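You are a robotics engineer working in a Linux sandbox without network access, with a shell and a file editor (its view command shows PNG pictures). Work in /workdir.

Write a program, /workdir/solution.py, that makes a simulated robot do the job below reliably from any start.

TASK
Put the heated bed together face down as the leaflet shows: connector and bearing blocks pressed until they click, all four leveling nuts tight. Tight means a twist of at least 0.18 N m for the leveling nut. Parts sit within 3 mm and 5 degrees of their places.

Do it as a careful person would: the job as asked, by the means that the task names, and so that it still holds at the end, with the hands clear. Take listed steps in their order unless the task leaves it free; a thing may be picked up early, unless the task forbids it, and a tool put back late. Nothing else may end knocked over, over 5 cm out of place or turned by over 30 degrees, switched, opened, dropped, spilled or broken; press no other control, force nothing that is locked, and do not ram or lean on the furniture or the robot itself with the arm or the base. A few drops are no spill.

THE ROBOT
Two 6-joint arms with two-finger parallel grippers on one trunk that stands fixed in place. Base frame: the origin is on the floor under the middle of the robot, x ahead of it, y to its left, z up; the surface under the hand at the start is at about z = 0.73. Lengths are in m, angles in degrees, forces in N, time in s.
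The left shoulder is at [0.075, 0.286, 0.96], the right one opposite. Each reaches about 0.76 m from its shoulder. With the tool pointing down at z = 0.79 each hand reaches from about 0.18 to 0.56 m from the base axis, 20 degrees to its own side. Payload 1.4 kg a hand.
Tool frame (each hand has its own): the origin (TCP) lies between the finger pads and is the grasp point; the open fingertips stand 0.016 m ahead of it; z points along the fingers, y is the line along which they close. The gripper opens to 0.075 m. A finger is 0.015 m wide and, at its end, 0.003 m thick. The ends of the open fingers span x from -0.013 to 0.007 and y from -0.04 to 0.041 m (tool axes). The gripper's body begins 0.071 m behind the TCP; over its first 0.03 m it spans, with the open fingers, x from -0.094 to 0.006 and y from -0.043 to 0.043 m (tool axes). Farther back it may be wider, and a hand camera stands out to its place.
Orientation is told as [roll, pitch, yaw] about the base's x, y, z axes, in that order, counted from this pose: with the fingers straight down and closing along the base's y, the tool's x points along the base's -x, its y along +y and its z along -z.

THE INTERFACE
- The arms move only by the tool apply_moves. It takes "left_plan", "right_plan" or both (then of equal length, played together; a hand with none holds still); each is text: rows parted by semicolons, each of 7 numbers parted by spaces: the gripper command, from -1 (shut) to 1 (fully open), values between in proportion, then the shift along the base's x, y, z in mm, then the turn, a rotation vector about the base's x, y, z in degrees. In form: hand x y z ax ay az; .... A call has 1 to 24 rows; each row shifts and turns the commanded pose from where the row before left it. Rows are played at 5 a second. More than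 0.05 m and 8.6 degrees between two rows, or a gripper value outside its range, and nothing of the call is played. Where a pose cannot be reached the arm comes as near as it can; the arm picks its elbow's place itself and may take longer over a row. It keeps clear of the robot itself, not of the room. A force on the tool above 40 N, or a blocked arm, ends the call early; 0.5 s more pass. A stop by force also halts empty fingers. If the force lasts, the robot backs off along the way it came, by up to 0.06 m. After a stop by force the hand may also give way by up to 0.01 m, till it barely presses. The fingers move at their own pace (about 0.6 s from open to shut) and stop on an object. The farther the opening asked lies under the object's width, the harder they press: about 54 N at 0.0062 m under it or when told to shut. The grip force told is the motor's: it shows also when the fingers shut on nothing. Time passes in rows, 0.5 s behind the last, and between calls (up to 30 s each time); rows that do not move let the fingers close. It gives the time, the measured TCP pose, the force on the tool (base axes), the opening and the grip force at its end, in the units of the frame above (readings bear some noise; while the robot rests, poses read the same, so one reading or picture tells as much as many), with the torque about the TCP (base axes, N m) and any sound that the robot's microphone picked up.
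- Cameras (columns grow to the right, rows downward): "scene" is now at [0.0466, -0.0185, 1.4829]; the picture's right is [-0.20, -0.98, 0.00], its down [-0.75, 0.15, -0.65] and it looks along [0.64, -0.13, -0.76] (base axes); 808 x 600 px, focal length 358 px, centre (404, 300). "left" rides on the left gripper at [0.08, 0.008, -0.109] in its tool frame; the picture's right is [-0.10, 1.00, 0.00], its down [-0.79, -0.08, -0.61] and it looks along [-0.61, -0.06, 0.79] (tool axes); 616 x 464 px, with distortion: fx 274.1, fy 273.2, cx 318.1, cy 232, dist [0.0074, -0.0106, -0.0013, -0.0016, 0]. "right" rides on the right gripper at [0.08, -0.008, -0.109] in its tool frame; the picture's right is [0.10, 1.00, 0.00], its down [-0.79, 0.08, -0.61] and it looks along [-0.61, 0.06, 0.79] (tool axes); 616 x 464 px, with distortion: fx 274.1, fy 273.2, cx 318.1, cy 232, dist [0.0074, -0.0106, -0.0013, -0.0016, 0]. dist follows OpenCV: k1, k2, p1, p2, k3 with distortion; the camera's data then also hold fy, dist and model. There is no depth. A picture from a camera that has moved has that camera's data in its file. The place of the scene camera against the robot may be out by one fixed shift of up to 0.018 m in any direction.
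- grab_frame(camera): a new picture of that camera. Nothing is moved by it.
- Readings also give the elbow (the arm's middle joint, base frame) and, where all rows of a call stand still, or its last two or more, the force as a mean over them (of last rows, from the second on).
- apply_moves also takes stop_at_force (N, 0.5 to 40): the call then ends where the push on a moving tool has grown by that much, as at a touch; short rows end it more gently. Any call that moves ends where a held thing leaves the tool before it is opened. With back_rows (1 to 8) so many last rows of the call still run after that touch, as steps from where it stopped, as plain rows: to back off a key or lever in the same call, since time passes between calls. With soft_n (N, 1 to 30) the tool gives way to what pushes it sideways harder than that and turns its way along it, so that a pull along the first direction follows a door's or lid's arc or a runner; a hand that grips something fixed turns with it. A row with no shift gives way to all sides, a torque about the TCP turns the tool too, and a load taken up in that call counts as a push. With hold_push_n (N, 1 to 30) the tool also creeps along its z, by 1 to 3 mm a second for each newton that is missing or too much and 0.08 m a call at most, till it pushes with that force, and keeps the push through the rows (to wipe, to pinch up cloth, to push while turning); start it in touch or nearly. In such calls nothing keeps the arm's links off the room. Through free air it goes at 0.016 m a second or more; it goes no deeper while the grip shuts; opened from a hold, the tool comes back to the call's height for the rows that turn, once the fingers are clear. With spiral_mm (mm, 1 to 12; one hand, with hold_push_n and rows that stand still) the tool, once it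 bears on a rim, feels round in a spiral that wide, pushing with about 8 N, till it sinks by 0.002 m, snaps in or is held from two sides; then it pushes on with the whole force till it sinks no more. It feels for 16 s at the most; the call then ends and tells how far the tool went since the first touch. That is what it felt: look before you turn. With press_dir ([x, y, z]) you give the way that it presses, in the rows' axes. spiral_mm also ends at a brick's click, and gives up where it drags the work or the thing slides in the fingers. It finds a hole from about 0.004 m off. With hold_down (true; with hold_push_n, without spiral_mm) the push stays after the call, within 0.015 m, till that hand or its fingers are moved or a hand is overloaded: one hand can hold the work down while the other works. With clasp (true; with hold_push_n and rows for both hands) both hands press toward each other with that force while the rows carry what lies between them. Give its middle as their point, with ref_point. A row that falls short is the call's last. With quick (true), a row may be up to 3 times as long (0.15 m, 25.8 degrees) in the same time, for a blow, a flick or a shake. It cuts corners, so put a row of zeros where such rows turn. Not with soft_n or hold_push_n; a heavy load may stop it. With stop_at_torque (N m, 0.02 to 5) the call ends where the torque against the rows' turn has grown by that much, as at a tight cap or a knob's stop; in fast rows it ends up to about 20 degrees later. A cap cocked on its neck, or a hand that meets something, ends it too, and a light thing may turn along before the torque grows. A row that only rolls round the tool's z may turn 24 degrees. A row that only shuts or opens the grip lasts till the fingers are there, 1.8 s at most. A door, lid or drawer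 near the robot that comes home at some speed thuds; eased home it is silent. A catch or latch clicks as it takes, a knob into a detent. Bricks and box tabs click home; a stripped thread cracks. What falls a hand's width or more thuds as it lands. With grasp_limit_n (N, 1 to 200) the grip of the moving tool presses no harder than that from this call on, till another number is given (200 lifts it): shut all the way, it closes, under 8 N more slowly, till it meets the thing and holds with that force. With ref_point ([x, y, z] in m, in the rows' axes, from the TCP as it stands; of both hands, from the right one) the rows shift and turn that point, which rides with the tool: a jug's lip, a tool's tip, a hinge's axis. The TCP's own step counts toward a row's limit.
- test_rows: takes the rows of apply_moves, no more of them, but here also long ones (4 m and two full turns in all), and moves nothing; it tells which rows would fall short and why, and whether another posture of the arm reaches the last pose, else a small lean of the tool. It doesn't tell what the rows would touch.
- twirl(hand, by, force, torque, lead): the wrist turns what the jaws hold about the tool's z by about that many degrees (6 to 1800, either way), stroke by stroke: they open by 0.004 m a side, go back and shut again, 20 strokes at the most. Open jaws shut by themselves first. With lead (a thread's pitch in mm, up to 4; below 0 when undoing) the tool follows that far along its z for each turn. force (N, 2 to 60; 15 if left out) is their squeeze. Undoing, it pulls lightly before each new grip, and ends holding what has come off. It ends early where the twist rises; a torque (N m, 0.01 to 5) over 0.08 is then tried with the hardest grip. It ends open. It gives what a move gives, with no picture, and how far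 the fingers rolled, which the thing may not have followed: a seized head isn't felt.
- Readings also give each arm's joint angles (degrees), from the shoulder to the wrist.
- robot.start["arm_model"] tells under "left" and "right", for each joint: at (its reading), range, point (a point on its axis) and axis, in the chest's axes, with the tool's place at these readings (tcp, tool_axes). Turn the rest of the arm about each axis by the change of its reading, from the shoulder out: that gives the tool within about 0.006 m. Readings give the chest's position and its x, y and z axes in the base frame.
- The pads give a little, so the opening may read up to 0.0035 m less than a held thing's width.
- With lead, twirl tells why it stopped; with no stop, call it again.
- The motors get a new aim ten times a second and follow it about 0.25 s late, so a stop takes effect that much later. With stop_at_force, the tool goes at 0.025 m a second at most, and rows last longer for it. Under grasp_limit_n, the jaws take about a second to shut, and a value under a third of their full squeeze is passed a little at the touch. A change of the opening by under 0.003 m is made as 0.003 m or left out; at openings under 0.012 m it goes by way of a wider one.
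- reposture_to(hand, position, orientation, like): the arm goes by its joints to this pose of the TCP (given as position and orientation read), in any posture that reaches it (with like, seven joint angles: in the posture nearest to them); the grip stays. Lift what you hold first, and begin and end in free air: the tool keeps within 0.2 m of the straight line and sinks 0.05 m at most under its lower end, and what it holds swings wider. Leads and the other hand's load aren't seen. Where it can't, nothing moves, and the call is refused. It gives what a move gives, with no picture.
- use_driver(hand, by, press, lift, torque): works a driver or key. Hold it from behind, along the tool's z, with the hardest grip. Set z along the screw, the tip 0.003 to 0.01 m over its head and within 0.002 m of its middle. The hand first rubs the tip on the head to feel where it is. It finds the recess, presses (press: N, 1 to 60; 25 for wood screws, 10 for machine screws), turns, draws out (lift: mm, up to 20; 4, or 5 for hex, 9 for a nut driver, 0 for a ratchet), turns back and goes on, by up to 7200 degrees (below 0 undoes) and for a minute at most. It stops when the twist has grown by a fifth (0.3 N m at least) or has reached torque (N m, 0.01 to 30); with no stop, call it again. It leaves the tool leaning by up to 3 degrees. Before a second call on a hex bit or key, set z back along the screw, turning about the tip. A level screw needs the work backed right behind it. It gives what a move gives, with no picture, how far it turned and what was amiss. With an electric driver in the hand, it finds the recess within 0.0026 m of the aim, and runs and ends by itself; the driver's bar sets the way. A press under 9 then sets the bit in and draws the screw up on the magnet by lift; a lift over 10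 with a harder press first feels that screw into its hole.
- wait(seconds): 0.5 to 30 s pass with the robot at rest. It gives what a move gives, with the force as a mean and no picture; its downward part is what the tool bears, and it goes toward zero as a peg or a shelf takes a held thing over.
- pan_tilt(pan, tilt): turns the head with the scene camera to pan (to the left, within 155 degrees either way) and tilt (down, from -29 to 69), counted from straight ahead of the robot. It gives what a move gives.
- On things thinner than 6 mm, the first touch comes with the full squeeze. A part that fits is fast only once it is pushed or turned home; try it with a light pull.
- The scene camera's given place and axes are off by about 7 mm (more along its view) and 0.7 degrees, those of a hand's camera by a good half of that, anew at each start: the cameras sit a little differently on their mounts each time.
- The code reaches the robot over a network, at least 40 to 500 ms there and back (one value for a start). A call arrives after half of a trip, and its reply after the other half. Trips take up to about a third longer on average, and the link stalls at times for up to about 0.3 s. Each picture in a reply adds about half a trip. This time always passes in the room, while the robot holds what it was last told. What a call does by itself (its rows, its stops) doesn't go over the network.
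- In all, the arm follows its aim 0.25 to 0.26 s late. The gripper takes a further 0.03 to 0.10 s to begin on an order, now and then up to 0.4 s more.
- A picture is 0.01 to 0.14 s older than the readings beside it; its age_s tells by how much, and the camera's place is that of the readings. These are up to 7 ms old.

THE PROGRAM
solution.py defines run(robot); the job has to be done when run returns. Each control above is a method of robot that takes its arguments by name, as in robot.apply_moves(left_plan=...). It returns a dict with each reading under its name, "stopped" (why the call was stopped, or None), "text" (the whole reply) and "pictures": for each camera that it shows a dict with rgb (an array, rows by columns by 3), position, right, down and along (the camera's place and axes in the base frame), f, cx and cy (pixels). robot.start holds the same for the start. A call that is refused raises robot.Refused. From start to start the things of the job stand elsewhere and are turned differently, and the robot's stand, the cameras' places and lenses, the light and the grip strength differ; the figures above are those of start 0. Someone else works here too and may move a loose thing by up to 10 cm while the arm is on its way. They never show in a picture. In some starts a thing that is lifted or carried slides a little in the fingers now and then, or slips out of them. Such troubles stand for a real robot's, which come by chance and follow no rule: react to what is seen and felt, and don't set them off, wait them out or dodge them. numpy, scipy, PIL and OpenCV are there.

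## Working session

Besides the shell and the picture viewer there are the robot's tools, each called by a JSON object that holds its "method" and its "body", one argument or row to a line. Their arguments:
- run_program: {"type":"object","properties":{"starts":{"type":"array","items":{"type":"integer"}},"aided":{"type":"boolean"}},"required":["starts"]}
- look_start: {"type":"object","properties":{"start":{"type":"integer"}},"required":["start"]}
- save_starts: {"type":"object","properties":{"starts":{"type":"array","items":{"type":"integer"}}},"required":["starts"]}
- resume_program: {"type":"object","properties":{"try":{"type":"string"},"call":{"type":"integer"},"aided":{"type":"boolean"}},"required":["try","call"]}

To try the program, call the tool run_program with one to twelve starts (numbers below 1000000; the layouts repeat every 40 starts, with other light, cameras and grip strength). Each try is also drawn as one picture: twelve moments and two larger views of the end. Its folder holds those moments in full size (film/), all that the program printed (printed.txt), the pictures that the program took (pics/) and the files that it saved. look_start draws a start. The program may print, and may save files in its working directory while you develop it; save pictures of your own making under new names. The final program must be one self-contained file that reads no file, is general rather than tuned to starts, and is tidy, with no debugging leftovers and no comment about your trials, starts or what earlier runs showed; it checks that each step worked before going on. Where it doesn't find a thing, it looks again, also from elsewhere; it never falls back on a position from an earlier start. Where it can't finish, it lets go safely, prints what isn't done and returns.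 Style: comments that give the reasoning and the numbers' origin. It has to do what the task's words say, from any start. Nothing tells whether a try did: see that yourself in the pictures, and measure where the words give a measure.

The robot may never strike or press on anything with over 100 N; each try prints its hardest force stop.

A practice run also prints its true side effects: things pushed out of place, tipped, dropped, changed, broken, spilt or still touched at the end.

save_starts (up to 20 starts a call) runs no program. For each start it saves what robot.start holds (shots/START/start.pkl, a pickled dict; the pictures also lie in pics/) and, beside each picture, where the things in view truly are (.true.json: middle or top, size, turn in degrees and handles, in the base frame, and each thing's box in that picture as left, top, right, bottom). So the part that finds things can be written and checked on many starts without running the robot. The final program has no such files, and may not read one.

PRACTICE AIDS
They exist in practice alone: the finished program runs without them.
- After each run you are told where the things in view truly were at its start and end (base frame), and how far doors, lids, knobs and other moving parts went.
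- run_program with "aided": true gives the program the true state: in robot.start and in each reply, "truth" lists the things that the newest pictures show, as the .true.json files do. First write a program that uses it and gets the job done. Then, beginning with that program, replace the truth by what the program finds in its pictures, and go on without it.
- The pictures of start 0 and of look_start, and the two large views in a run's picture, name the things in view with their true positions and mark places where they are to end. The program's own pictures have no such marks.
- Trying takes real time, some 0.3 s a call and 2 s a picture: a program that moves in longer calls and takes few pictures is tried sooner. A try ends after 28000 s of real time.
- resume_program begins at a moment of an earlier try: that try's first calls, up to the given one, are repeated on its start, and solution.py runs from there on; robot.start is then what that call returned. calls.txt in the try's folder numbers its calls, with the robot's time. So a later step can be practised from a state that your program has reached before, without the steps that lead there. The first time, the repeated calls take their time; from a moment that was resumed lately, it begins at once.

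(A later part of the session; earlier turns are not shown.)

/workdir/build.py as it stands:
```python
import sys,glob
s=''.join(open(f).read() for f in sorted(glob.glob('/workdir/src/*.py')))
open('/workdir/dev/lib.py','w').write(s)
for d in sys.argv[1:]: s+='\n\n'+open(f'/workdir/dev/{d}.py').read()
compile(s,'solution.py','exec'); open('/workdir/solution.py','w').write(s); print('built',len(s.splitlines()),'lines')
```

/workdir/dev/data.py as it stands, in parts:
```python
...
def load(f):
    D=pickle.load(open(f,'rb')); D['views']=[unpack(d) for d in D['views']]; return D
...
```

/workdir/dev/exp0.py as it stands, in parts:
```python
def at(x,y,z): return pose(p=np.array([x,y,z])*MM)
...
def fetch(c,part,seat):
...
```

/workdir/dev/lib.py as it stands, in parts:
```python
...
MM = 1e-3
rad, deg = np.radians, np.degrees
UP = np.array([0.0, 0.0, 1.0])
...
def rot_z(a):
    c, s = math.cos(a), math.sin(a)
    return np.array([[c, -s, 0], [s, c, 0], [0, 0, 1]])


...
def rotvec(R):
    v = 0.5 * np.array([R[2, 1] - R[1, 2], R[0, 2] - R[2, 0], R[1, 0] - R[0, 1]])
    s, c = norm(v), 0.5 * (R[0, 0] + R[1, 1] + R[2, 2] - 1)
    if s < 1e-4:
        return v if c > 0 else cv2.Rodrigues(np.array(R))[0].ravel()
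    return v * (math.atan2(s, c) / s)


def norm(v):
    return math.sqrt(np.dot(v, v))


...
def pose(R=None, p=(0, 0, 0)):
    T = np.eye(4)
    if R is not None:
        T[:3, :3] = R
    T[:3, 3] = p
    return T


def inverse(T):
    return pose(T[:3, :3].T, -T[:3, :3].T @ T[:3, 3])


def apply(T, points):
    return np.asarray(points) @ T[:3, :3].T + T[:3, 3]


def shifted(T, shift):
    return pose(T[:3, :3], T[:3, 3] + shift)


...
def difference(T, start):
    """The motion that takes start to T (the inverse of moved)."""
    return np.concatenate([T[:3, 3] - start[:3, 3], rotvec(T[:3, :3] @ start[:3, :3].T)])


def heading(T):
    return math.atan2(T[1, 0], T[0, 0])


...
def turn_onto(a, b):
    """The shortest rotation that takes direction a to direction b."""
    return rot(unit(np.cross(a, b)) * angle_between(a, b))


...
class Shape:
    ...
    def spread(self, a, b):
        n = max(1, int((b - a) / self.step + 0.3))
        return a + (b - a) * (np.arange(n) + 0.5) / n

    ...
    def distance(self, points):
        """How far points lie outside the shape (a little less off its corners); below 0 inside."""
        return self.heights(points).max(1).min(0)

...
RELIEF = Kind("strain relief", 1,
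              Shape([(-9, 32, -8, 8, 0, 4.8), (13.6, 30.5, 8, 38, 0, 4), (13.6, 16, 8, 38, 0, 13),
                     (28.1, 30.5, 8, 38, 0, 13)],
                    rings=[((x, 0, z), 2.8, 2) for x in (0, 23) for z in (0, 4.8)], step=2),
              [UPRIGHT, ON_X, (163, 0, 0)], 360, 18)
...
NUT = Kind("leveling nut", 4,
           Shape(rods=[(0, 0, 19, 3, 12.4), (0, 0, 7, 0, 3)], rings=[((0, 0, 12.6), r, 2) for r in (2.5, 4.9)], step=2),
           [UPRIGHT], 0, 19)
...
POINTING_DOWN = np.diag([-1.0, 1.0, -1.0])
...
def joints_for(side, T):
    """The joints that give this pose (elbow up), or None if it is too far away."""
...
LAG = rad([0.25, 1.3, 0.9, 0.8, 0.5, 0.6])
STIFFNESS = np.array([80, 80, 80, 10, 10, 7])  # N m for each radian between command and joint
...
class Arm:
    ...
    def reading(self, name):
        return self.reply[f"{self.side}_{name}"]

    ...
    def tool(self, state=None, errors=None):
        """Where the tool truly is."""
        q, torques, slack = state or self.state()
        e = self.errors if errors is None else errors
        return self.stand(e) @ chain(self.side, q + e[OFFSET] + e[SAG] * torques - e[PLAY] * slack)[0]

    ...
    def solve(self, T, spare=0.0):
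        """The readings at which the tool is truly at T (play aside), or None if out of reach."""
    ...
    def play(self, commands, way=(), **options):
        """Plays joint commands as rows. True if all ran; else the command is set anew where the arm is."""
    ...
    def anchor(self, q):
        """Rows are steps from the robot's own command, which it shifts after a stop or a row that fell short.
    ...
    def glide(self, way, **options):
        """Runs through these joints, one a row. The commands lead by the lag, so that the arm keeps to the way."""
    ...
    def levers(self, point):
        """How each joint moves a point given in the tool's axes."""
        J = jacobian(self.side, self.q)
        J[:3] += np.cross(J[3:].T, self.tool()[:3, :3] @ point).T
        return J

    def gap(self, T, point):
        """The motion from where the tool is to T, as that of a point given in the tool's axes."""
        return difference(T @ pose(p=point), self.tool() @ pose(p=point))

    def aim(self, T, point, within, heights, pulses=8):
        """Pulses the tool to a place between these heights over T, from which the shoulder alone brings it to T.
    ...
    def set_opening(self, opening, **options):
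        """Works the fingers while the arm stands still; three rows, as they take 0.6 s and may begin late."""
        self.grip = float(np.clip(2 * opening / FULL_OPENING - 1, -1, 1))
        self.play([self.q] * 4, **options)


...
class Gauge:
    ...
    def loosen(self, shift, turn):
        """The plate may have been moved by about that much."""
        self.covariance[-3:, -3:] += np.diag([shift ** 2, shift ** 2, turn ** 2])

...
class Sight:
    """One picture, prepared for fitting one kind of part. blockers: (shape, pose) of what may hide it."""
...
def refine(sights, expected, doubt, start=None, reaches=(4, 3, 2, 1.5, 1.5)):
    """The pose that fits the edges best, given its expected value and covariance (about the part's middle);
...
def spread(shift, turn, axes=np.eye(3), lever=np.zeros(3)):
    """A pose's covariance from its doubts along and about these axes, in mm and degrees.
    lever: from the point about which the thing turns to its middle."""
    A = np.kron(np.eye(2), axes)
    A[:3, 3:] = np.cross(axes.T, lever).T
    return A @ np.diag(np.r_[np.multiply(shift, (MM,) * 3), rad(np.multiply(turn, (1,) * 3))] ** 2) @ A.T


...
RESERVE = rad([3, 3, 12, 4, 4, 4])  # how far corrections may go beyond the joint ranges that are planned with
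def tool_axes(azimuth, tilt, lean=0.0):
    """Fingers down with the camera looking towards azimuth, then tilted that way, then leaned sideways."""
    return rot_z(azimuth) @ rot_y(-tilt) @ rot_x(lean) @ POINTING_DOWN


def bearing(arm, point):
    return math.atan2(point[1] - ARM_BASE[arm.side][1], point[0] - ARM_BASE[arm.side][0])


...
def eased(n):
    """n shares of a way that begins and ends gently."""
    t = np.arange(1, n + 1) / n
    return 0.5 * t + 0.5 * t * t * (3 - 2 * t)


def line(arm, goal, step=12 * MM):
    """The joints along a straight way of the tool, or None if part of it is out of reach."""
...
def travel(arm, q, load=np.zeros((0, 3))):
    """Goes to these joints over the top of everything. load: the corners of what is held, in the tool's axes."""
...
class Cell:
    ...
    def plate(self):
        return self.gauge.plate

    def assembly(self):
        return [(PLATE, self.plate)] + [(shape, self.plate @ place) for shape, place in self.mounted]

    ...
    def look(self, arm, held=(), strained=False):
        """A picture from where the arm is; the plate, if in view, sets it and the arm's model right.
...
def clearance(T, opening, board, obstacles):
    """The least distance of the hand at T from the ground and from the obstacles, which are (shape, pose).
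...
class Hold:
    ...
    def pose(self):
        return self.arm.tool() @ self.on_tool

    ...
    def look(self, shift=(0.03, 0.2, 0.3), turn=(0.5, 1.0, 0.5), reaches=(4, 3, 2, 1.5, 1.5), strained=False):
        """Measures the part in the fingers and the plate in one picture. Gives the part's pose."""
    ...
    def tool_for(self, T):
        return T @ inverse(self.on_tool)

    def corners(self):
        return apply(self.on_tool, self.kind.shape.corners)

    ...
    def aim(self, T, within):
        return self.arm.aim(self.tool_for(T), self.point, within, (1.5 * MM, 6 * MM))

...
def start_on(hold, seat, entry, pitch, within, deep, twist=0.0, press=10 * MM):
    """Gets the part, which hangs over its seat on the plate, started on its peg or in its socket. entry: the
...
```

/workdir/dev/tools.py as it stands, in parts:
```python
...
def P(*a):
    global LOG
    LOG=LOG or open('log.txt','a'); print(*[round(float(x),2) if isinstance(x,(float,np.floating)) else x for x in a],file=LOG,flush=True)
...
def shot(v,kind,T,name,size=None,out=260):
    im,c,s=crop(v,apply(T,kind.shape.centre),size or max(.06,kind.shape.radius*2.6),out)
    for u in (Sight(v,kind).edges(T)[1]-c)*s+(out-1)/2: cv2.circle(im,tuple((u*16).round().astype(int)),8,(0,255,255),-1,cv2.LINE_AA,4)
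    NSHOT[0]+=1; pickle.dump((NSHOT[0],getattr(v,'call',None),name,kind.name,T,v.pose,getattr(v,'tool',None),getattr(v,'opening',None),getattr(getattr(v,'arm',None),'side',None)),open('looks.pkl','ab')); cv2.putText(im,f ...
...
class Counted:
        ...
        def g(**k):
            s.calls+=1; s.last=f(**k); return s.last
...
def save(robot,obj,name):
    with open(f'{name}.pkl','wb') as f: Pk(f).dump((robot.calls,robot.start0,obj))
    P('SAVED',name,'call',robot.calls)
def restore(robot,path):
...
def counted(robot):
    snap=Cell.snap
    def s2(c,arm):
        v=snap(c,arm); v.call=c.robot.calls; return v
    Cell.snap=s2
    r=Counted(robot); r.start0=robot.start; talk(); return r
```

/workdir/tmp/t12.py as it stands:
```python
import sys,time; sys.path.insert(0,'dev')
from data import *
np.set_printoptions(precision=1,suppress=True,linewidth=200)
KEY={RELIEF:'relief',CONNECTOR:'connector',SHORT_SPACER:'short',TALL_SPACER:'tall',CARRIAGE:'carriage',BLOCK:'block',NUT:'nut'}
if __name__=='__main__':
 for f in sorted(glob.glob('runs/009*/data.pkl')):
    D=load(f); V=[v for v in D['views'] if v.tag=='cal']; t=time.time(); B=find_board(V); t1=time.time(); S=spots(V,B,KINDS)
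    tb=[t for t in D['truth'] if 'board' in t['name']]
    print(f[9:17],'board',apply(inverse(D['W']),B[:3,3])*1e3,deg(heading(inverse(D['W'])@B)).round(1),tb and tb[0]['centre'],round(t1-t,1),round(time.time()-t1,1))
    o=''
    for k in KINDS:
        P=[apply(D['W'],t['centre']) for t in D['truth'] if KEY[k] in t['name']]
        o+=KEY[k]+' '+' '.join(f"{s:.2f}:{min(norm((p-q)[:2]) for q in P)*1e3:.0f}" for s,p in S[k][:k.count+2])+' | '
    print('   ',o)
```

View /workdir/tmp/m.jpg

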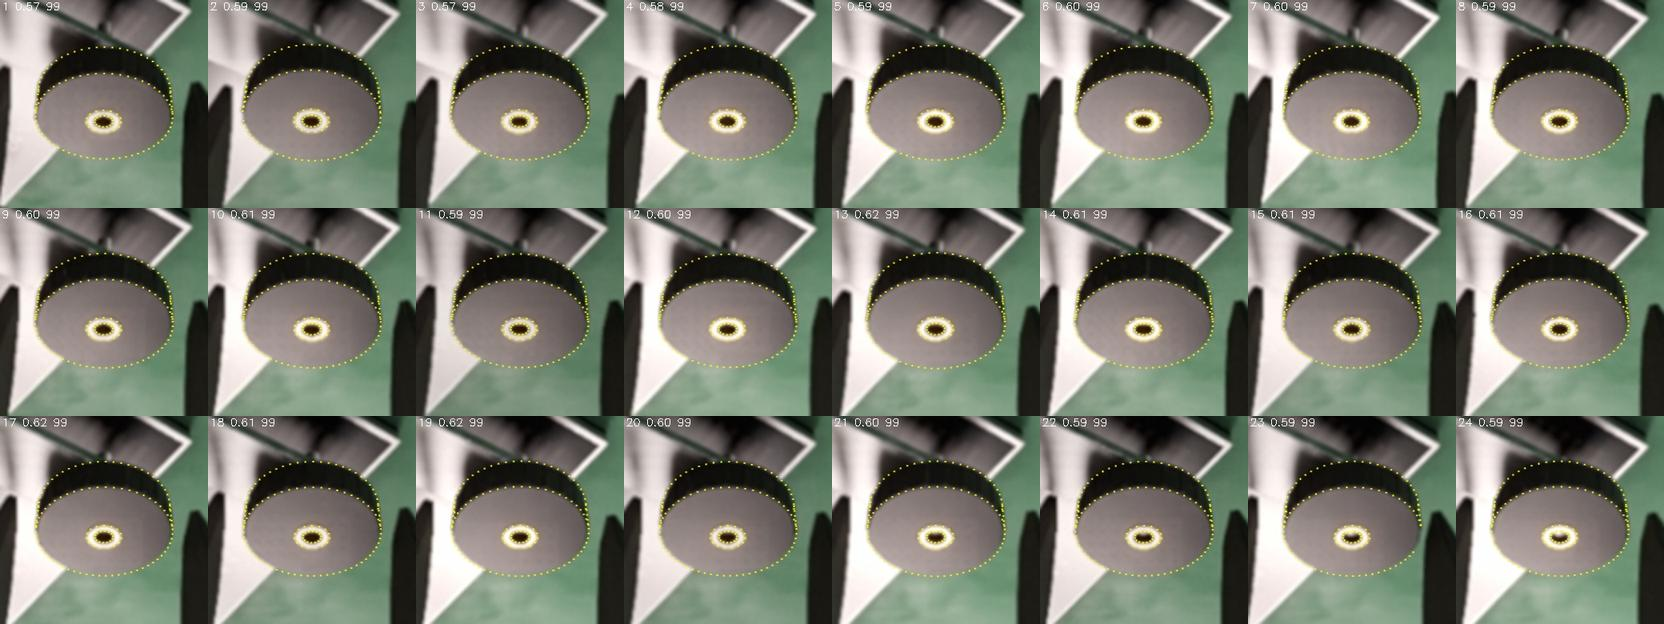

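```bash
cd /workdir
cat > dev/expI.py <<'E'
def tr(c,robot,arm):
    T=robot.grab_frame(camera=arm.side)['truth']; p=arm.tool()[:3,3]
    return [(t['centre'],t['yaw']) for t in T if 'size' in t and ('plate' in t['name'] or ('nut' in t['name'] and norm(t['centre']-p)<.04))]
def about(centre,angle): return pose(p=centre)@pose(rot_z(angle))@pose(p=-centre)
def nut_pose(c,seat,z,az,tilt):
    R=tool_axes(az,tilt); return pose(R,(c.plate@seat)[:3,3]+(z+7.7*MM)*UP-12.5*MM*R[:,2])
def run(robot):
    robot=counted(robot); c=restore(robot,'/workdir/runs/019_start30/blocks.pkl')
    part=min((p for p in c.loose if p.kind is NUT),key=lambda p:norm(p.centre-(.517,-.168,.748)))
    h,seat=fetch(c,part,at(55,55,22)); arm=h.arm
    travel(arm,arm.solve(h.tool_for(shifted(c.plate@seat,14*MM*UP))),h.corners())
    P(start_on(h,seat,8.5*MM,1.6*MM,(.6*MM,rad(1.5),rad(30)),2.5*MM,0,10*MM)); z=5*MM
    def turn(angle,drop,**o):
        T=arm.tool(); C=(c.plate@seat)[:3,3]; n=int(abs(angle)/rad(6.7))+1
        way=[arm.solve(shifted(about(C,angle*t)@T,-drop*min(1,4*t)*UP),-RESERVE) for t in eased(n)]
        ok=arm.glide(way,**o); cq=joints_for(arm.side,arm.command)
        P(' turned',ok,deg(difference(arm.tool(),T)[5]),'lag',deg(cq-arm.q)[5],arm.reading('force'),arm.reading('wrist_torque'),'off',(apply(arm.tool(),apply(inverse(T),C))-C)*1e3)
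        return ok
    turn(-rad(40),3*MM)
    b=bearing(arm,(c.plate@seat)[:3,3]); tilt=rad(18); obs=c.assembly()
    P('room',[(a,round(1e3*clearance(nut_pose(c,seat,0,b+rad(a),tilt),.05,c.board,obs)),arm.solve(nut_pose(c,seat,0,b+rad(a),tilt)) is not None) for a in range(-105,106,15)])
    arm.set_opening(.05,grasp_limit_n=12); arm.glide(line(arm,shifted(arm.tool(),30*MM*UP)))
    hi,lo=b+rad(85),b-rad(85)
    travel(arm,arm.solve(shifted(nut_pose(c,seat,z,hi,tilt),30*MM*UP))); c.look(arm); arm.glide(line(arm,nut_pose(c,seat,z,hi,tilt),6*MM))
    for i in range(20):
        c.gauge.loosen(1.5*MM,rad(1.5)); v=c.look(arm,[(NUT.shape,shifted(c.plate@seat,z*UP))])
        T,sc=refine([Sight(v,NUT)],shifted(c.plate@seat,z*UP),spread((.3,.3,1),.5),None,(6,4,3,2,1.5)); shot(v,NUT,T,f'{sc:.2f} {v.on_plate}')
        d=difference(T,c.plate@seat); z=max(d[2],0)
        P(i,arm.reply['time'],'nut',d[:3]*1e3,'gap',arm.gap(nut_pose(c,seat,z,hi,tilt),np.zeros(3))[:3]*1e3,tr(c,robot,arm))
        if i>9: save(robot,(c,h,seat,z),f'n{i}')
        arm.set_opening(0)
        ok=turn(lo-hi,1.5*MM,stop_at_torque=.12)
        az=heading(arm.tool()@pose(POINTING_DOWN)); az=b+(az-b+np.pi)%(2*np.pi)-np.pi
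        if not ok: P('STOP',tr(c,robot,arm))
        arm.set_opening(.05)
        if not ok and z<1.5*MM: break
        n=int((hi-az)/rad(6.7))+1
        arm.glide([arm.solve(nut_pose(c,seat,z,az+(hi-az)*t,tilt),-RESERVE) for t in eased(n)])
    hi=b+rad(40); n=int(abs(hi-az)/rad(6.7))+2
    arm.glide([arm.solve(nut_pose(c,seat,z,az+(hi-az)*t,tilt),-RESERVE) for t in eased(n)]); arm.anchor(joints_for(arm.side,arm.command))
    c.gauge.loosen(3*MM,rad(4)); c.look(arm); arm.aim(nut_pose(c,seat,z,hi,tilt),np.zeros(3),(1.2*MM,rad(3),rad(10)),(-1*MM,1*MM),4)
    P('before',tr(c,robot,arm)); save(robot,(c,h,seat,z),'seated')
    arm.set_opening(0,grasp_limit_n=35)
    T=arm.tool(); C=(c.plate@seat)[:3,3]; J=arm.levers(apply(inverse(T),C)); q0=arm.q
    for k in range(1,26):
        q=arm.solve(about(C,-rad(2*k))@T,-RESERVE); cmd=q-8*J[2]/STIFFNESS+LAG*np.r_[0,1,0,0,0,0]
        arm.play([cmd,cmd]); P(2*k,'turned',deg(difference(arm.tool(),T)[5]),'lag',deg(cmd-arm.q),arm.reading('force'),arm.reading('wrist_torque'),tr(c,robot,arm))
E
python3 build.py tools exp0 expI
```

```text
built 1757 lines
```

{"method": "resume_program", "body": {
  "try": "019_start30",
  "call": 436,
  "aided": true
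}}

```text
start 30: the program ran to its end; ended at 1057 s after 222 calls; force stops 0; side effects: hotbed nut1 is still touched; picture: runs/022_start30/film.png
truly, at the start (base frame, m): heated bed plate middle [0.455, 0.0, 0.76], turned -90.0 degrees; strain relief middle [0.281, 0.241, 0.744], turned 46.0 degrees; tall bed spacer middle [0.265, 0.089, 0.739], turned -40.0 degrees; tall bed spacer middle [0.336, 0.072, 0.751], turned -176.0 degrees; short bed spacer middle [0.444, 0.317, 0.748], turned 71.0 degrees; tall bed spacer middle [0.497, 0.11, 0.751], turned 34.0 degrees; bed carriage middle [0.502, 0.215, 0.756], turned -90.0 degrees; heater connector middle [0.338, 0.203, 0.748], turned 80.0 degrees; linear bearing block middle [0.34, -0.007, 0.754], turned -136.0 degrees; linear bearing block middle [0.54, -0.244, 0.754], turned 12.0 degrees; leveling nut middle [0.517, -0.168, 0.748], turned 51.0 degrees; leveling nut middle [0.336, -0.313, 0.748], turned -11.0 degrees; leveling nut middle [0.571, -0.078, 0.748], turned 173.0 degrees; leveling nut middle [0.318, -0.227, 0.748], turned 7.0 degrees; green work board middle [0.44, 0.0, 0.74], turned -90.0 degrees
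truly, at the end (base frame, m): heated bed plate middle [0.454, -0.001, 0.76], turned -93.0 degrees; strain relief middle [0.527, 0.038, 0.755], turned -95.0 degrees; tall bed spacer middle [0.402, 0.058, 0.758], turned 4.0 degrees; tall bed spacer middle [0.413, 0.113, 0.751], turned 174.0 degrees; short bed spacer middle [0.512, 0.052, 0.76], turned 49.0 degrees; tall bed spacer middle [0.506, -0.059, 0.758], turned 17.0 degrees; bed carriage middle [0.454, 0.0, 0.772], turned -93.0 degrees; heater connector middle [0.338, 0.203, 0.748], turned 80.0 degrees; linear bearing block middle [0.455, 0.022, 0.783], turned -94.0 degrees; linear bearing block middle [0.453, -0.022, 0.783], turned 89.0 degrees; leveling nut middle [0.506, -0.059, 0.777], turned -6.0 degrees; leveling nut middle [0.336, -0.313, 0.748], turned -11.0 degrees; leveling nut middle [0.571, -0.078, 0.748], turned 173.0 degrees; leveling nut middle [0.318, -0.227, 0.748], turned 7.0 degrees; green work board middle [0.44, 0.0, 0.74], turned -90.0 degrees; heated bed leaflet middle [0.741, -0.098, 0.863], turned -95.0 degrees
```

```bash
cd /workdir; cat runs/022_start30/log.txt | sed 's/  */ /g; s/\[ /[/g' | cut -c1-230
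```

```text
located leveling nut 0.64
===== leveling nut True 3.4 s cost 1.91 right tilt 18.0 [-4.02 0. 20.06] [29.77 54.28 67.72 39.17 -5.13 -12.4 ]
take leveling nut 0.65 [-0.51 -1.18 -0. 0.07 -0.18 0.02] 99
take leveling nut 0.6 [0.22 0.87 -0.01 -0.22 -0.07 -0.13] 99
 shut 36.7 31.9 0.68 [0.26 0.21 -0.55 -0.29 0.22 0.01]
 try 0 0 land [-0.08 0.36 0. -0.87 2.32 -7.24]
 read [-0.67 0.3 5.19] seen [-0.16 -0.16 5.79 -0.47 2.02 -7.82] [-1.7, -0.9, 4.1] 99
True
 turned True -39.1 lag -1.54 [-3.3, -2.3, 1.4] [-0.22, 0.19, 0.05] off [0.34 0.4 0.18]
room [(-105, 2, True), (-90, 2, True), (-75, 3, True), (-60, 6, True), (-45, 10, True), (-30, 14, True), (-15, 11, True), (0, 7, True), (15, 3, True), (30, 2, True), (45, 2, True), (60, 2, True), (75, 2, True), (90, 3, True), (105
0 773.9 nut [0.34 0.18 4.94] gap [6.95 -1.06 -8.91] [([0.455, 0.0, 0.76], -90.0), ([0.51, -0.055, 0.782], 2.0)]
 turned True -169.66 lag -1.03 [-4.4, -4.2, 0.3] [0.0, -0.01, 0.06] off [-0.43 -1.03 0.79]
1 791.5 nut [0.18 0.16 5.37] gap [0.88 0.42 -1.74] [([0.455, 0.0, 0.76], -90.0), ([0.51, -0.055, 0.782], 1.0)]
 turned True -169.68 lag -1.0 [-4.9, -2.9, -0.4] [-0.05, 0.11, 0.07] off [-2.51 1.58 -1.2 ]
2 808.8 nut [0.34 0.07 4.97] gap [-0.24 -0.86 -2.71] [([0.455, 0.0, 0.76], -90.0), ([0.51, -0.055, 0.782], -169.0)]
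 turned True -169.7 lag -0.87 [-5.0, -3.5, 0.3] [0.06, -0.06, 0.08] off [-1.38 1.81 -0.94]
3 826.1 nut [0.28 0.13 4.51] gap [0.17 0.38 -2.17] [([0.455, 0.0, 0.76], -90.0), ([0.51, -0.055, 0.781], 22.0)]
 turned True -169.38 lag -1.3 [-3.9, -2.2, -0.3] [-0.05, 0.13, 0.06] off [-0.11 0.91 -0.91]
4 845.9 nut [0.35 0.28 3.93] gap [3.07 -0.05 -2.11] [([0.455, 0.0, 0.76], -90.0), ([0.509, -0.055, 0.781], -148.0)]
 turned True -169.25 lag -1.41 [-4.1, -3.1, 0.5] [0.05, 0.03, 0.08] off [-1.39 0.77 -0.55]
5 865.3 nut [0.35 0.06 3.75] gap [2.17 -0.31 -2.07] [([0.455, 0.0, 0.76], -90.0), ([0.509, -0.056, 0.781], 44.0)]
 turned True -169.49 lag -1.15 [-1.6, -1.5, 0.9] [-0.03, 0.06, 0.09] off [-2.27 0.37 -0.96]
6 883.9 nut [0.51 -0.03 3.4 ] gap [1.48 -0.07 -2.68] [([0.454, 0.0, 0.76], -91.0), ([0.509, -0.056, 0.78], -126.0)]
 turned True -169.75 lag -0.91 [-5.1, -2.6, -0.6] [0.13, -0.11, 0.07] off [-1.66 1.25 -1.12]
7 902.4 nut [0.27 -0.08 3.22] gap [1.82 -0.31 -3.82] [([0.454, 0.0, 0.76], -91.0), ([0.509, -0.056, 0.78], 65.0)]
 turned True -169.59 lag -1.01 [-4.0, -2.6, -0.4] [0.02, 0.1, 0.08] off [-2.36 1.43 -1.15]
8 919.9 nut [0.15 -0.09 2.77] gap [2.14 -0.93 -2.25] [([0.454, 0.0, 0.76], -91.0), ([0.508, -0.056, 0.779], -105.0)]
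 turned True -169.35 lag -1.2 [-3.9, -2.6, 0.1] [0.01, 0.05, 0.06] off [-2.43 2.13 -1.08]
9 936.9 nut [0.13 -0.05 2.48] gap [1.76 -1.28 -2.97] [([0.454, -0.001, 0.76], -91.0), ([0.508, -0.056, 0.779], 86.0)]
 turned True -169.54 lag -0.95 [-4.4, -2.7, 0.9] [0.0, 0.08, 0.04] off [-2.52 2.4 0.2 ]
10 953.8 nut [0.42 -0.03 2.17] gap [1.34 -1.75 -4.24] [([0.454, -0.001, 0.76], -91.0), ([0.508, -0.057, 0.779], -84.0)]
SAVED n10 call 573
 turned True -169.63 lag -0.71 [-2.7, -2.4, 0.1] [-0.06, 0.1, 0.05] off [-2.07 3.07 -0.87]
11 971.4 nut [0.16 -0.11 1.72] gap [2.55 -2.11 -4.43] [([0.454, -0.001, 0.76], -91.0), ([0.508, -0.057, 0.778], 109.0)]
SAVED n11 call 581
 turned True -169.32 lag -1.18 [-2.4, -1.2, 0.1] [-0.05, 0.17, 0.11] off [-2.97 1.85 -0.46]
12 989.8 nut [0.14 -0.27 1.43] gap [1.88 -2.12 -4.5 ] [([0.454, -0.001, 0.76], -91.0), ([0.508, -0.057, 0.778], -61.0)]
SAVED n12 call 589
 turned True -169.54 lag -0.83 [-4.8, -3.3, 0.2] [-0.02, 0.09, 0.08] off [-4.07 1.33 -0.72]
13 1008.3 nut [0.14 0.01 0.8 ] gap [-0.47 -4.57 -5.4 ] [([0.453, -0.002, 0.76], -92.0), ([0.506, -0.058, 0.778], 131.0)]
SAVED n13 call 597
TEXT 1014.4 ['stopped in row 16 (right hand): the torque grew by the amount asked; the commanded pose is now the measured one']
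 turned False -98.25 lag -0.0 [1.8, 0.4, 0.0] [-0.03, -0.04, -0.14] off [-0.85 1.53 -1.59]
STOP [([0.453, -0.002, 0.76], -92.0), ([0.507, -0.058, 0.777], 34.0)]
before [([0.453, -0.002, 0.76], -92.0), ([0.507, -0.058, 0.777], 34.0)]
SAVED seated call 607
2 turned -0.31 lag [-0.03 3.63 1.87 1. -0.54 -1.88] [0.6, -0.2, 9.3] [-0.01, 0.16, 0.22] [([0.453, -0.002, 0.76], -92.0), ([0.507, -0.058, 0.777], 34.0)]
4 turned -1.63 lag [0.03 3.44 2.21 0.62 -0.75 -2.59] [-2.2, -1.0, 8.7] [-0.04, -0.28, 0.29] [([0.453, -0.002, 0.76], -92.0), ([0.507, -0.058, 0.777], 33.0)]
6 turned -3.87 lag [-0.05 3.35 2.44 0.47 -0.58 -2.32] [1.1, 1.3, 12.3] [-0.11, -0.23, 0.32] [([0.453, -0.002, 0.76], -92.0), ([0.507, -0.058, 0.777], 31.0)]
8 turned -5.58 lag [-0. 3.34 2.45 0.42 -0.69 -2.64] [2.0, 1.2, 12.5] [0.0, -0.14, 0.34] [([0.453, -0.002, 0.76], -92.0), ([0.507, -0.058, 0.777], 29.0)]
10 turned -7.67 lag [-0.01 3.31 2.52 0.35 -0.66 -2.55] [2.0, -0.1, 12.5] [-0.02, -0.08, 0.37] [([0.453, -0.002, 0.76], -92.0), ([0.507, -0.058, 0.777], 27.0)]
12 turned -9.4 lag [0.01 3.26 2.6 0.27 -0.79 -2.81] [1.1, 0.8, 12.1] [0.04, -0.17, 0.4] [([0.453, -0.002, 0.76], -92.0), ([0.507, -0.058, 0.777], 26.0)]
14 turned -11.2 lag [0.01 3.23 2.65 0.23 -0.83 -3.01] [1.3, -0.2, 12.0] [0.04, -0.12, 0.38] [([0.453, -0.002, 0.76], -92.0), ([0.507, -0.058, 0.777], 24.0)]
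16 turned -13.18 lag [0.02 3.41 2.3 0.58 -0.83 -3.03] [0.1, -0.1, 11.3] [-0.03, -0.19, 0.42] [([0.453, -0.002, 0.76], -92.0), ([0.507, -0.058, 0.777], 23.0)]
18 turned -15.01 lag [-0.02 3.31 2.49 0.39 -0.81 -3.17] [1.5, 0.8, 12.7] [-0.02, -0.14, 0.46] [([0.453, -0.002, 0.76], -92.0), ([0.507, -0.058, 0.777], 21.0)]
20 turned -17.06 lag [0.07 3.49 2.11 0.82 -0.91 -3.15] [2.2, -0.6, 12.9] [-0.08, -0.11, 0.43] [([0.454, -0.001, 0.76], -92.0), ([0.507, -0.058, 0.777], 20.0)]
22 turned -18.83 lag [0.03 3.46 2.16 0.78 -0.98 -3.35] [0.3, -0.5, 11.9] [-0.03, -0.08, 0.45] [([0.454, -0.001, 0.76], -92.0), ([0.507, -0.058, 0.777], 18.0)]
24 turned -20.62 lag [0.08 3.38 2.3 0.61 -1.02 -3.62] [-1.2, -0.7, 9.3] [-0.05, -0.1, 0.47] [([0.454, -0.001, 0.76], -92.0), ([0.507, -0.058, 0.777], 17.0)]
26 turned -22.6 lag [-0.02 3.42 2.26 0.7 -0.9 -3.56] [2.6, 0.0, 12.9] [-0.03, -0.01, 0.48] [([0.454, -0.001, 0.76], -92.0), ([0.507, -0.058, 0.777], 15.0)]
28 turned -24.51 lag [-0.02 3.46 2.14 0.85 -0.95 -3.63] [1.6, 0.7, 11.9] [-0.06, -0.02, 0.53] [([0.454, -0.001, 0.76], -92.0), ([0.507, -0.058, 0.777], 13.0)]
30 turned -26.56 lag [0.01 3.42 2.22 0.79 -0.93 -3.63] [1.4, -0.1, 11.5] [0.0, -0.08, 0.51] [([0.454, -0.001, 0.76], -92.0), ([0.507, -0.058, 0.777], 12.0)]
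32 turned -28.48 lag [0.06 3.48 2.08 0.96 -1. -3.74] [1.7, 0.7, 11.9] [-0.11, 0.0, 0.52] [([0.454, -0.001, 0.76], -92.0), ([0.507, -0.058, 0.777], 10.0)]
34 turned -30.14 lag [0.02 3.48 2.05 0.97 -1.07 -4.03] [1.3, 0.1, 11.8] [-0.15, 0.04, 0.58] [([0.454, -0.001, 0.76], -93.0), ([0.507, -0.058, 0.777], 8.0)]
36 turned -31.98 lag [0.06 3.48 2.07 0.98 -1.04 -4.24] [1.7, 0.8, 12.0] [-0.14, 0.01, 0.58] [([0.454, -0.001, 0.76], -93.0), ([0.507, -0.058, 0.777], 6.0)]
38 turned -34.0 lag [0.11 3.52 1.97 1.05 -1.15 -4.23] [1.8, 0.1, 12.7] [-0.05, -0.01, 0.57] [([0.454, -0.001, 0.76], -93.0), ([0.507, -0.058, 0.777], 5.0)]
40 turned -36.08 lag [0.01 3.59 1.85 1.21 -1.1 -4.07] [1.8, 1.1, 11.5] [-0.01, -0.04, 0.62] [([0.454, -0.001, 0.76], -93.0), ([0.507, -0.059, 0.777], 3.0)]
42 turned -37.69 lag [0.01 3.6 1.82 1.23 -1.24 -4.44] [-0.2, -0.2, 11.4] [0.04, 0.03, 0.64] [([0.454, -0.001, 0.76], -93.0), ([0.507, -0.059, 0.777], 2.0)]
44 turned -39.56 lag [0.03 3.62 1.77 1.3 -1.28 -4.57] [0.3, -1.1, 9.6] [-0.05, 0.11, 0.66] [([0.454, -0.001, 0.76], -93.0), ([0.506, -0.059, 0.777], 0.0)]
46 turned -41.51 lag [0.09 3.67 1.69 1.39 -1.3 -4.67] [2.1, 0.2, 9.8] [-0.14, 0.11, 0.7] [([0.454, -0.001, 0.76], -93.0), ([0.506, -0.059, 0.777], -2.0)]
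48 turned -43.34 lag [0.09 3.7 1.6 1.51 -1.32 -4.86] [1.1, 0.7, 11.2] [-0.15, 0.13, 0.75] [([0.454, -0.001, 0.76], -93.0), ([0.506, -0.059, 0.777], -3.0)]
50 turned -45.37 lag [-0.04 3.76 1.48 1.64 -1.2 -4.73] [-0.2, -0.7, 10.7] [0.0, 0.14, 0.71] [([0.454, -0.001, 0.76], -93.0), ([0.506, -0.059, 0.777], -5.0)]
```

```bash
cd /workdir
cat dev/collect.py dev/data.py; sed -n 1,60p tmp/t13.py; python3 - <<'E'
import json,glob,sys
for s in range(40):
    T={}
    for c in('scene','left','right'):
        for t in json.load(open(f'shots/{s}/pics/000_{c}.true.json'))['things']: T[t['name']]=t
    l=[t for n,t in T.items() if 'leaf' in n]
    if l: print(s,T.get('green work board',{}).get('centre'),l[0]['centre'],l[0].get('size'),l[0].get('tilt'),l[0].get('yaw'))
sys.path.insert(0,'dev'); from lib import *
sh=RELIEF.shape; g=np.stack(np.mgrid[-9:32:.5,-8:38:.5,0:13:.25],-1).reshape(-1,3)*MM+.1*MM; com=g[sh.distance(g)<0].mean(0); print(com*1e3)
H=ConvexHull(sh.corners)
for e in np.unique(H.equations.round(5),axis=0):
    h=-(e[:3]@com+e[3]); p=com+e[:3]*h; d=(H.equations[:,:3]@p+H.equations[:,3]); o=d[np.abs(H.equations[:,:3]@e[:3]-1)>1e-4].max()
    print(e[:3].round(2),round(h*1e3,1),round(o*1e3,2),deg(rotvec(turn_onto(e[:3]+1e-4,-UP))).round())
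E
```

```text
import pickle,time
def pack(v,tag):
    d=dict(v.__dict__); d['rgb']=cv2.imencode('.png',v.rgb.astype(np.uint8))[1]; d['free']=cv2.imencode('.png',v.free)[1]; d['tag']=tag
    d['arm']=getattr(getattr(v,'arm',None),'side',None); return d
def run(robot):
    np.set_printoptions(precision=2,suppress=True,linewidth=200)
    t0=time.process_time(); c=Cell(robot); L=[]; truth={}
    sc=c.find_plate(); tr=robot.grab_frame(camera='scene')['truth']
    upd=c.gauge.update; res=[]
    def u(arm,view,*a):
        c0=inverse(c.plate)@arm.camera(view.state); n=upd(arm,view,*a); d=apply(inverse(c.plate)@view.pose,[0,0,.13])-apply(c0,[0,0,.13]); res.append(f'{n}:{norm(d)*1e3:.1f}'); return n
    c.gauge.update=u
    vs=c.calibrate(); L=[pack(sc,'scene')]+[pack(v,'cal') for v in vs]
    P=[t for t in tr if t['name']=='heated bed plate'][0]; W=c.plate@inverse(pose(rot_z(rad(P['yaw'])),(*P['centre'][:2],PLATE_Z)))
    t1=c.arms['right'].reply['time']; ncal=len(res)
    ts=[(i,t) for i,t in enumerate(tr) if any(k in t['name'] for k in('relief','spacer','nut','block','carriage','connector'))]
    ts.sort(key=lambda a:a[1]['centre'][1])
    try:
      for i,t in ts:
        p=apply(W,t['centre']); arm=c.arms['left' if p[1]>0 else 'right']; E=[]
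        for k in range(2): E.append(c.look_at(arm,p,E)); L.append(pack(E[-1],i))
    except Trouble as e: print(e)
    pickle.dump(dict(views=L,truth=tr,W=W,plate=c.plate,errors={s:a.errors for s,a in c.arms.items()}),open('data.pkl','wb'))
    open('res.txt','w').write(' '.join(res[:ncal])+'\n'+' '.join(res[ncal:])+'\n')
    print(t1,arm.reply['time'],round(time.process_time()-t0),len(ts),round(deg(heading(W)),1))
import pickle,glob
from lib import *
import lib
def unpack(d):
    v=View.__new__(View); v.__dict__.update(d); v.rgb=cv2.imdecode(d['rgb'],1).astype(np.float32); v.free=cv2.imdecode(d['free'],0); return v
def load(f):
    D=pickle.load(open(f,'rb')); D['views']=[unpack(d) for d in D['views']]; return D
def crop(v,p,size=.08,out=130):
    w=int(size/v.pixel_size(p)); c=v.project(p)
    return cv2.resize(cv2.getRectSubPix(v.rgb,(w,w),tuple(c)),(out,out),interpolation=cv2.INTER_CUBIC).clip(0,255)[...,::-1].astype(np.uint8).copy(),c,out/w
def sheet(ims,cols,f='/workdir/tmp/a.png'):
    ims=list(ims)
    while len(ims)%cols: ims.append(ims[0]*0)
    cv2.imwrite(f,np.vstack([np.hstack(ims[i:i+cols]) for i in range(0,len(ims),cols)]))
import sys,time; sys.path.insert(0,'dev'); sys.path.insert(0,'tmp')
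from data import *
from t12 import KEY
np.set_printoptions(precision=1,suppress=True,linewidth=200)
def draw(v,kind,T,size=None,out=130):
    p=apply(T,kind.shape.centre); im,c,s=crop(v,p,size or kind.shape.radius*3.2,out)
    _,px,_,_=Sight(v,kind).edges(T)
    for u in (px-c)*s+(out-1)/2: cv2.circle(im,tuple((u*16).round().astype(int)),6,(0,255,255),-1,cv2.LINE_AA,4)
    return im
if __name__=='__main__':
 ims=[]; rng=np.random.default_rng(0)
 for st in sys.argv[1:]:
    D=load(f'runs/009_start{st}/data.pkl'); V=[v for v in D['views'] if v.tag=='cal']; B=find_board(V)
    for i,t in enumerate(D['truth']):
        ks=[k for k in KINDS if KEY[k] in t['name']]; vs=[v for v in D['views'] if v.tag==i]
        if not ks or not vs: continue
        k=ks[0]; p=apply(D['W'],t['centre']); t0=time.time()
        T,s=fit_part(k,vs,B,p+rng.normal(size=3)*(.004,.004,.002)); Tt=inverse(D['W'])@T
        dy=deg(heading(Tt))-t['yaw']; per=deg(k.period) or 1; dy=(dy+per/2)%per-per/2
        print(st,i,KEY[k],f'{s:.2f}',(apply(Tt,k.shape.centre)-t['centre'])*1e3,'tilt',round(deg(angle_between(T[:3,2],UP))),t['tilt'],'dyaw',round(dy,1),f'{time.time()-t0:.1f}s')
        ims+=[draw(v,k,T) for v in vs[:2]]
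 sheet(ims,10)
24 [0.488, -0.134, 0.74] [0.68, -0.358, 0.863] [0.42, 0.193, 0.265] 0 -137.0
[16.67626295 11.24572539  3.30085816]
[-1.  0.  0.] 25.7 1.95 [ -0. -90.   0.]
[-0.8  0.6  0. ] 18.6 -3.3 [-54. -72.   0.]
[-0.34 -0.    0.94] 10.2 -0.14 [  -0. -160.    0.]
[ 0. -1.  0.] 19.2 -1.33 [90.  0.  0.]
[ 0.   -0.46  0.89] 10.1 -0.7 [153.   0.   0.]
[-0. -0. -1.] 3.3 -13.0 [-0.  0.  0.]
[-0. -0.  1.] 9.7 -1.05 [-127.  127.    0.]
[ 0.  1. -0.] 26.8 -2.46 [-90.   0.   0.]
[0.98 0.   0.18] 15.3 -0.07 [ -0. 100.   0.]
[ 1.    0.05 -0.  ] 15.1 -0.2 [-5. 90.  0.]
[ 1. -0.  0.] 15.3 0.16 [-0. 90.  0.]
```

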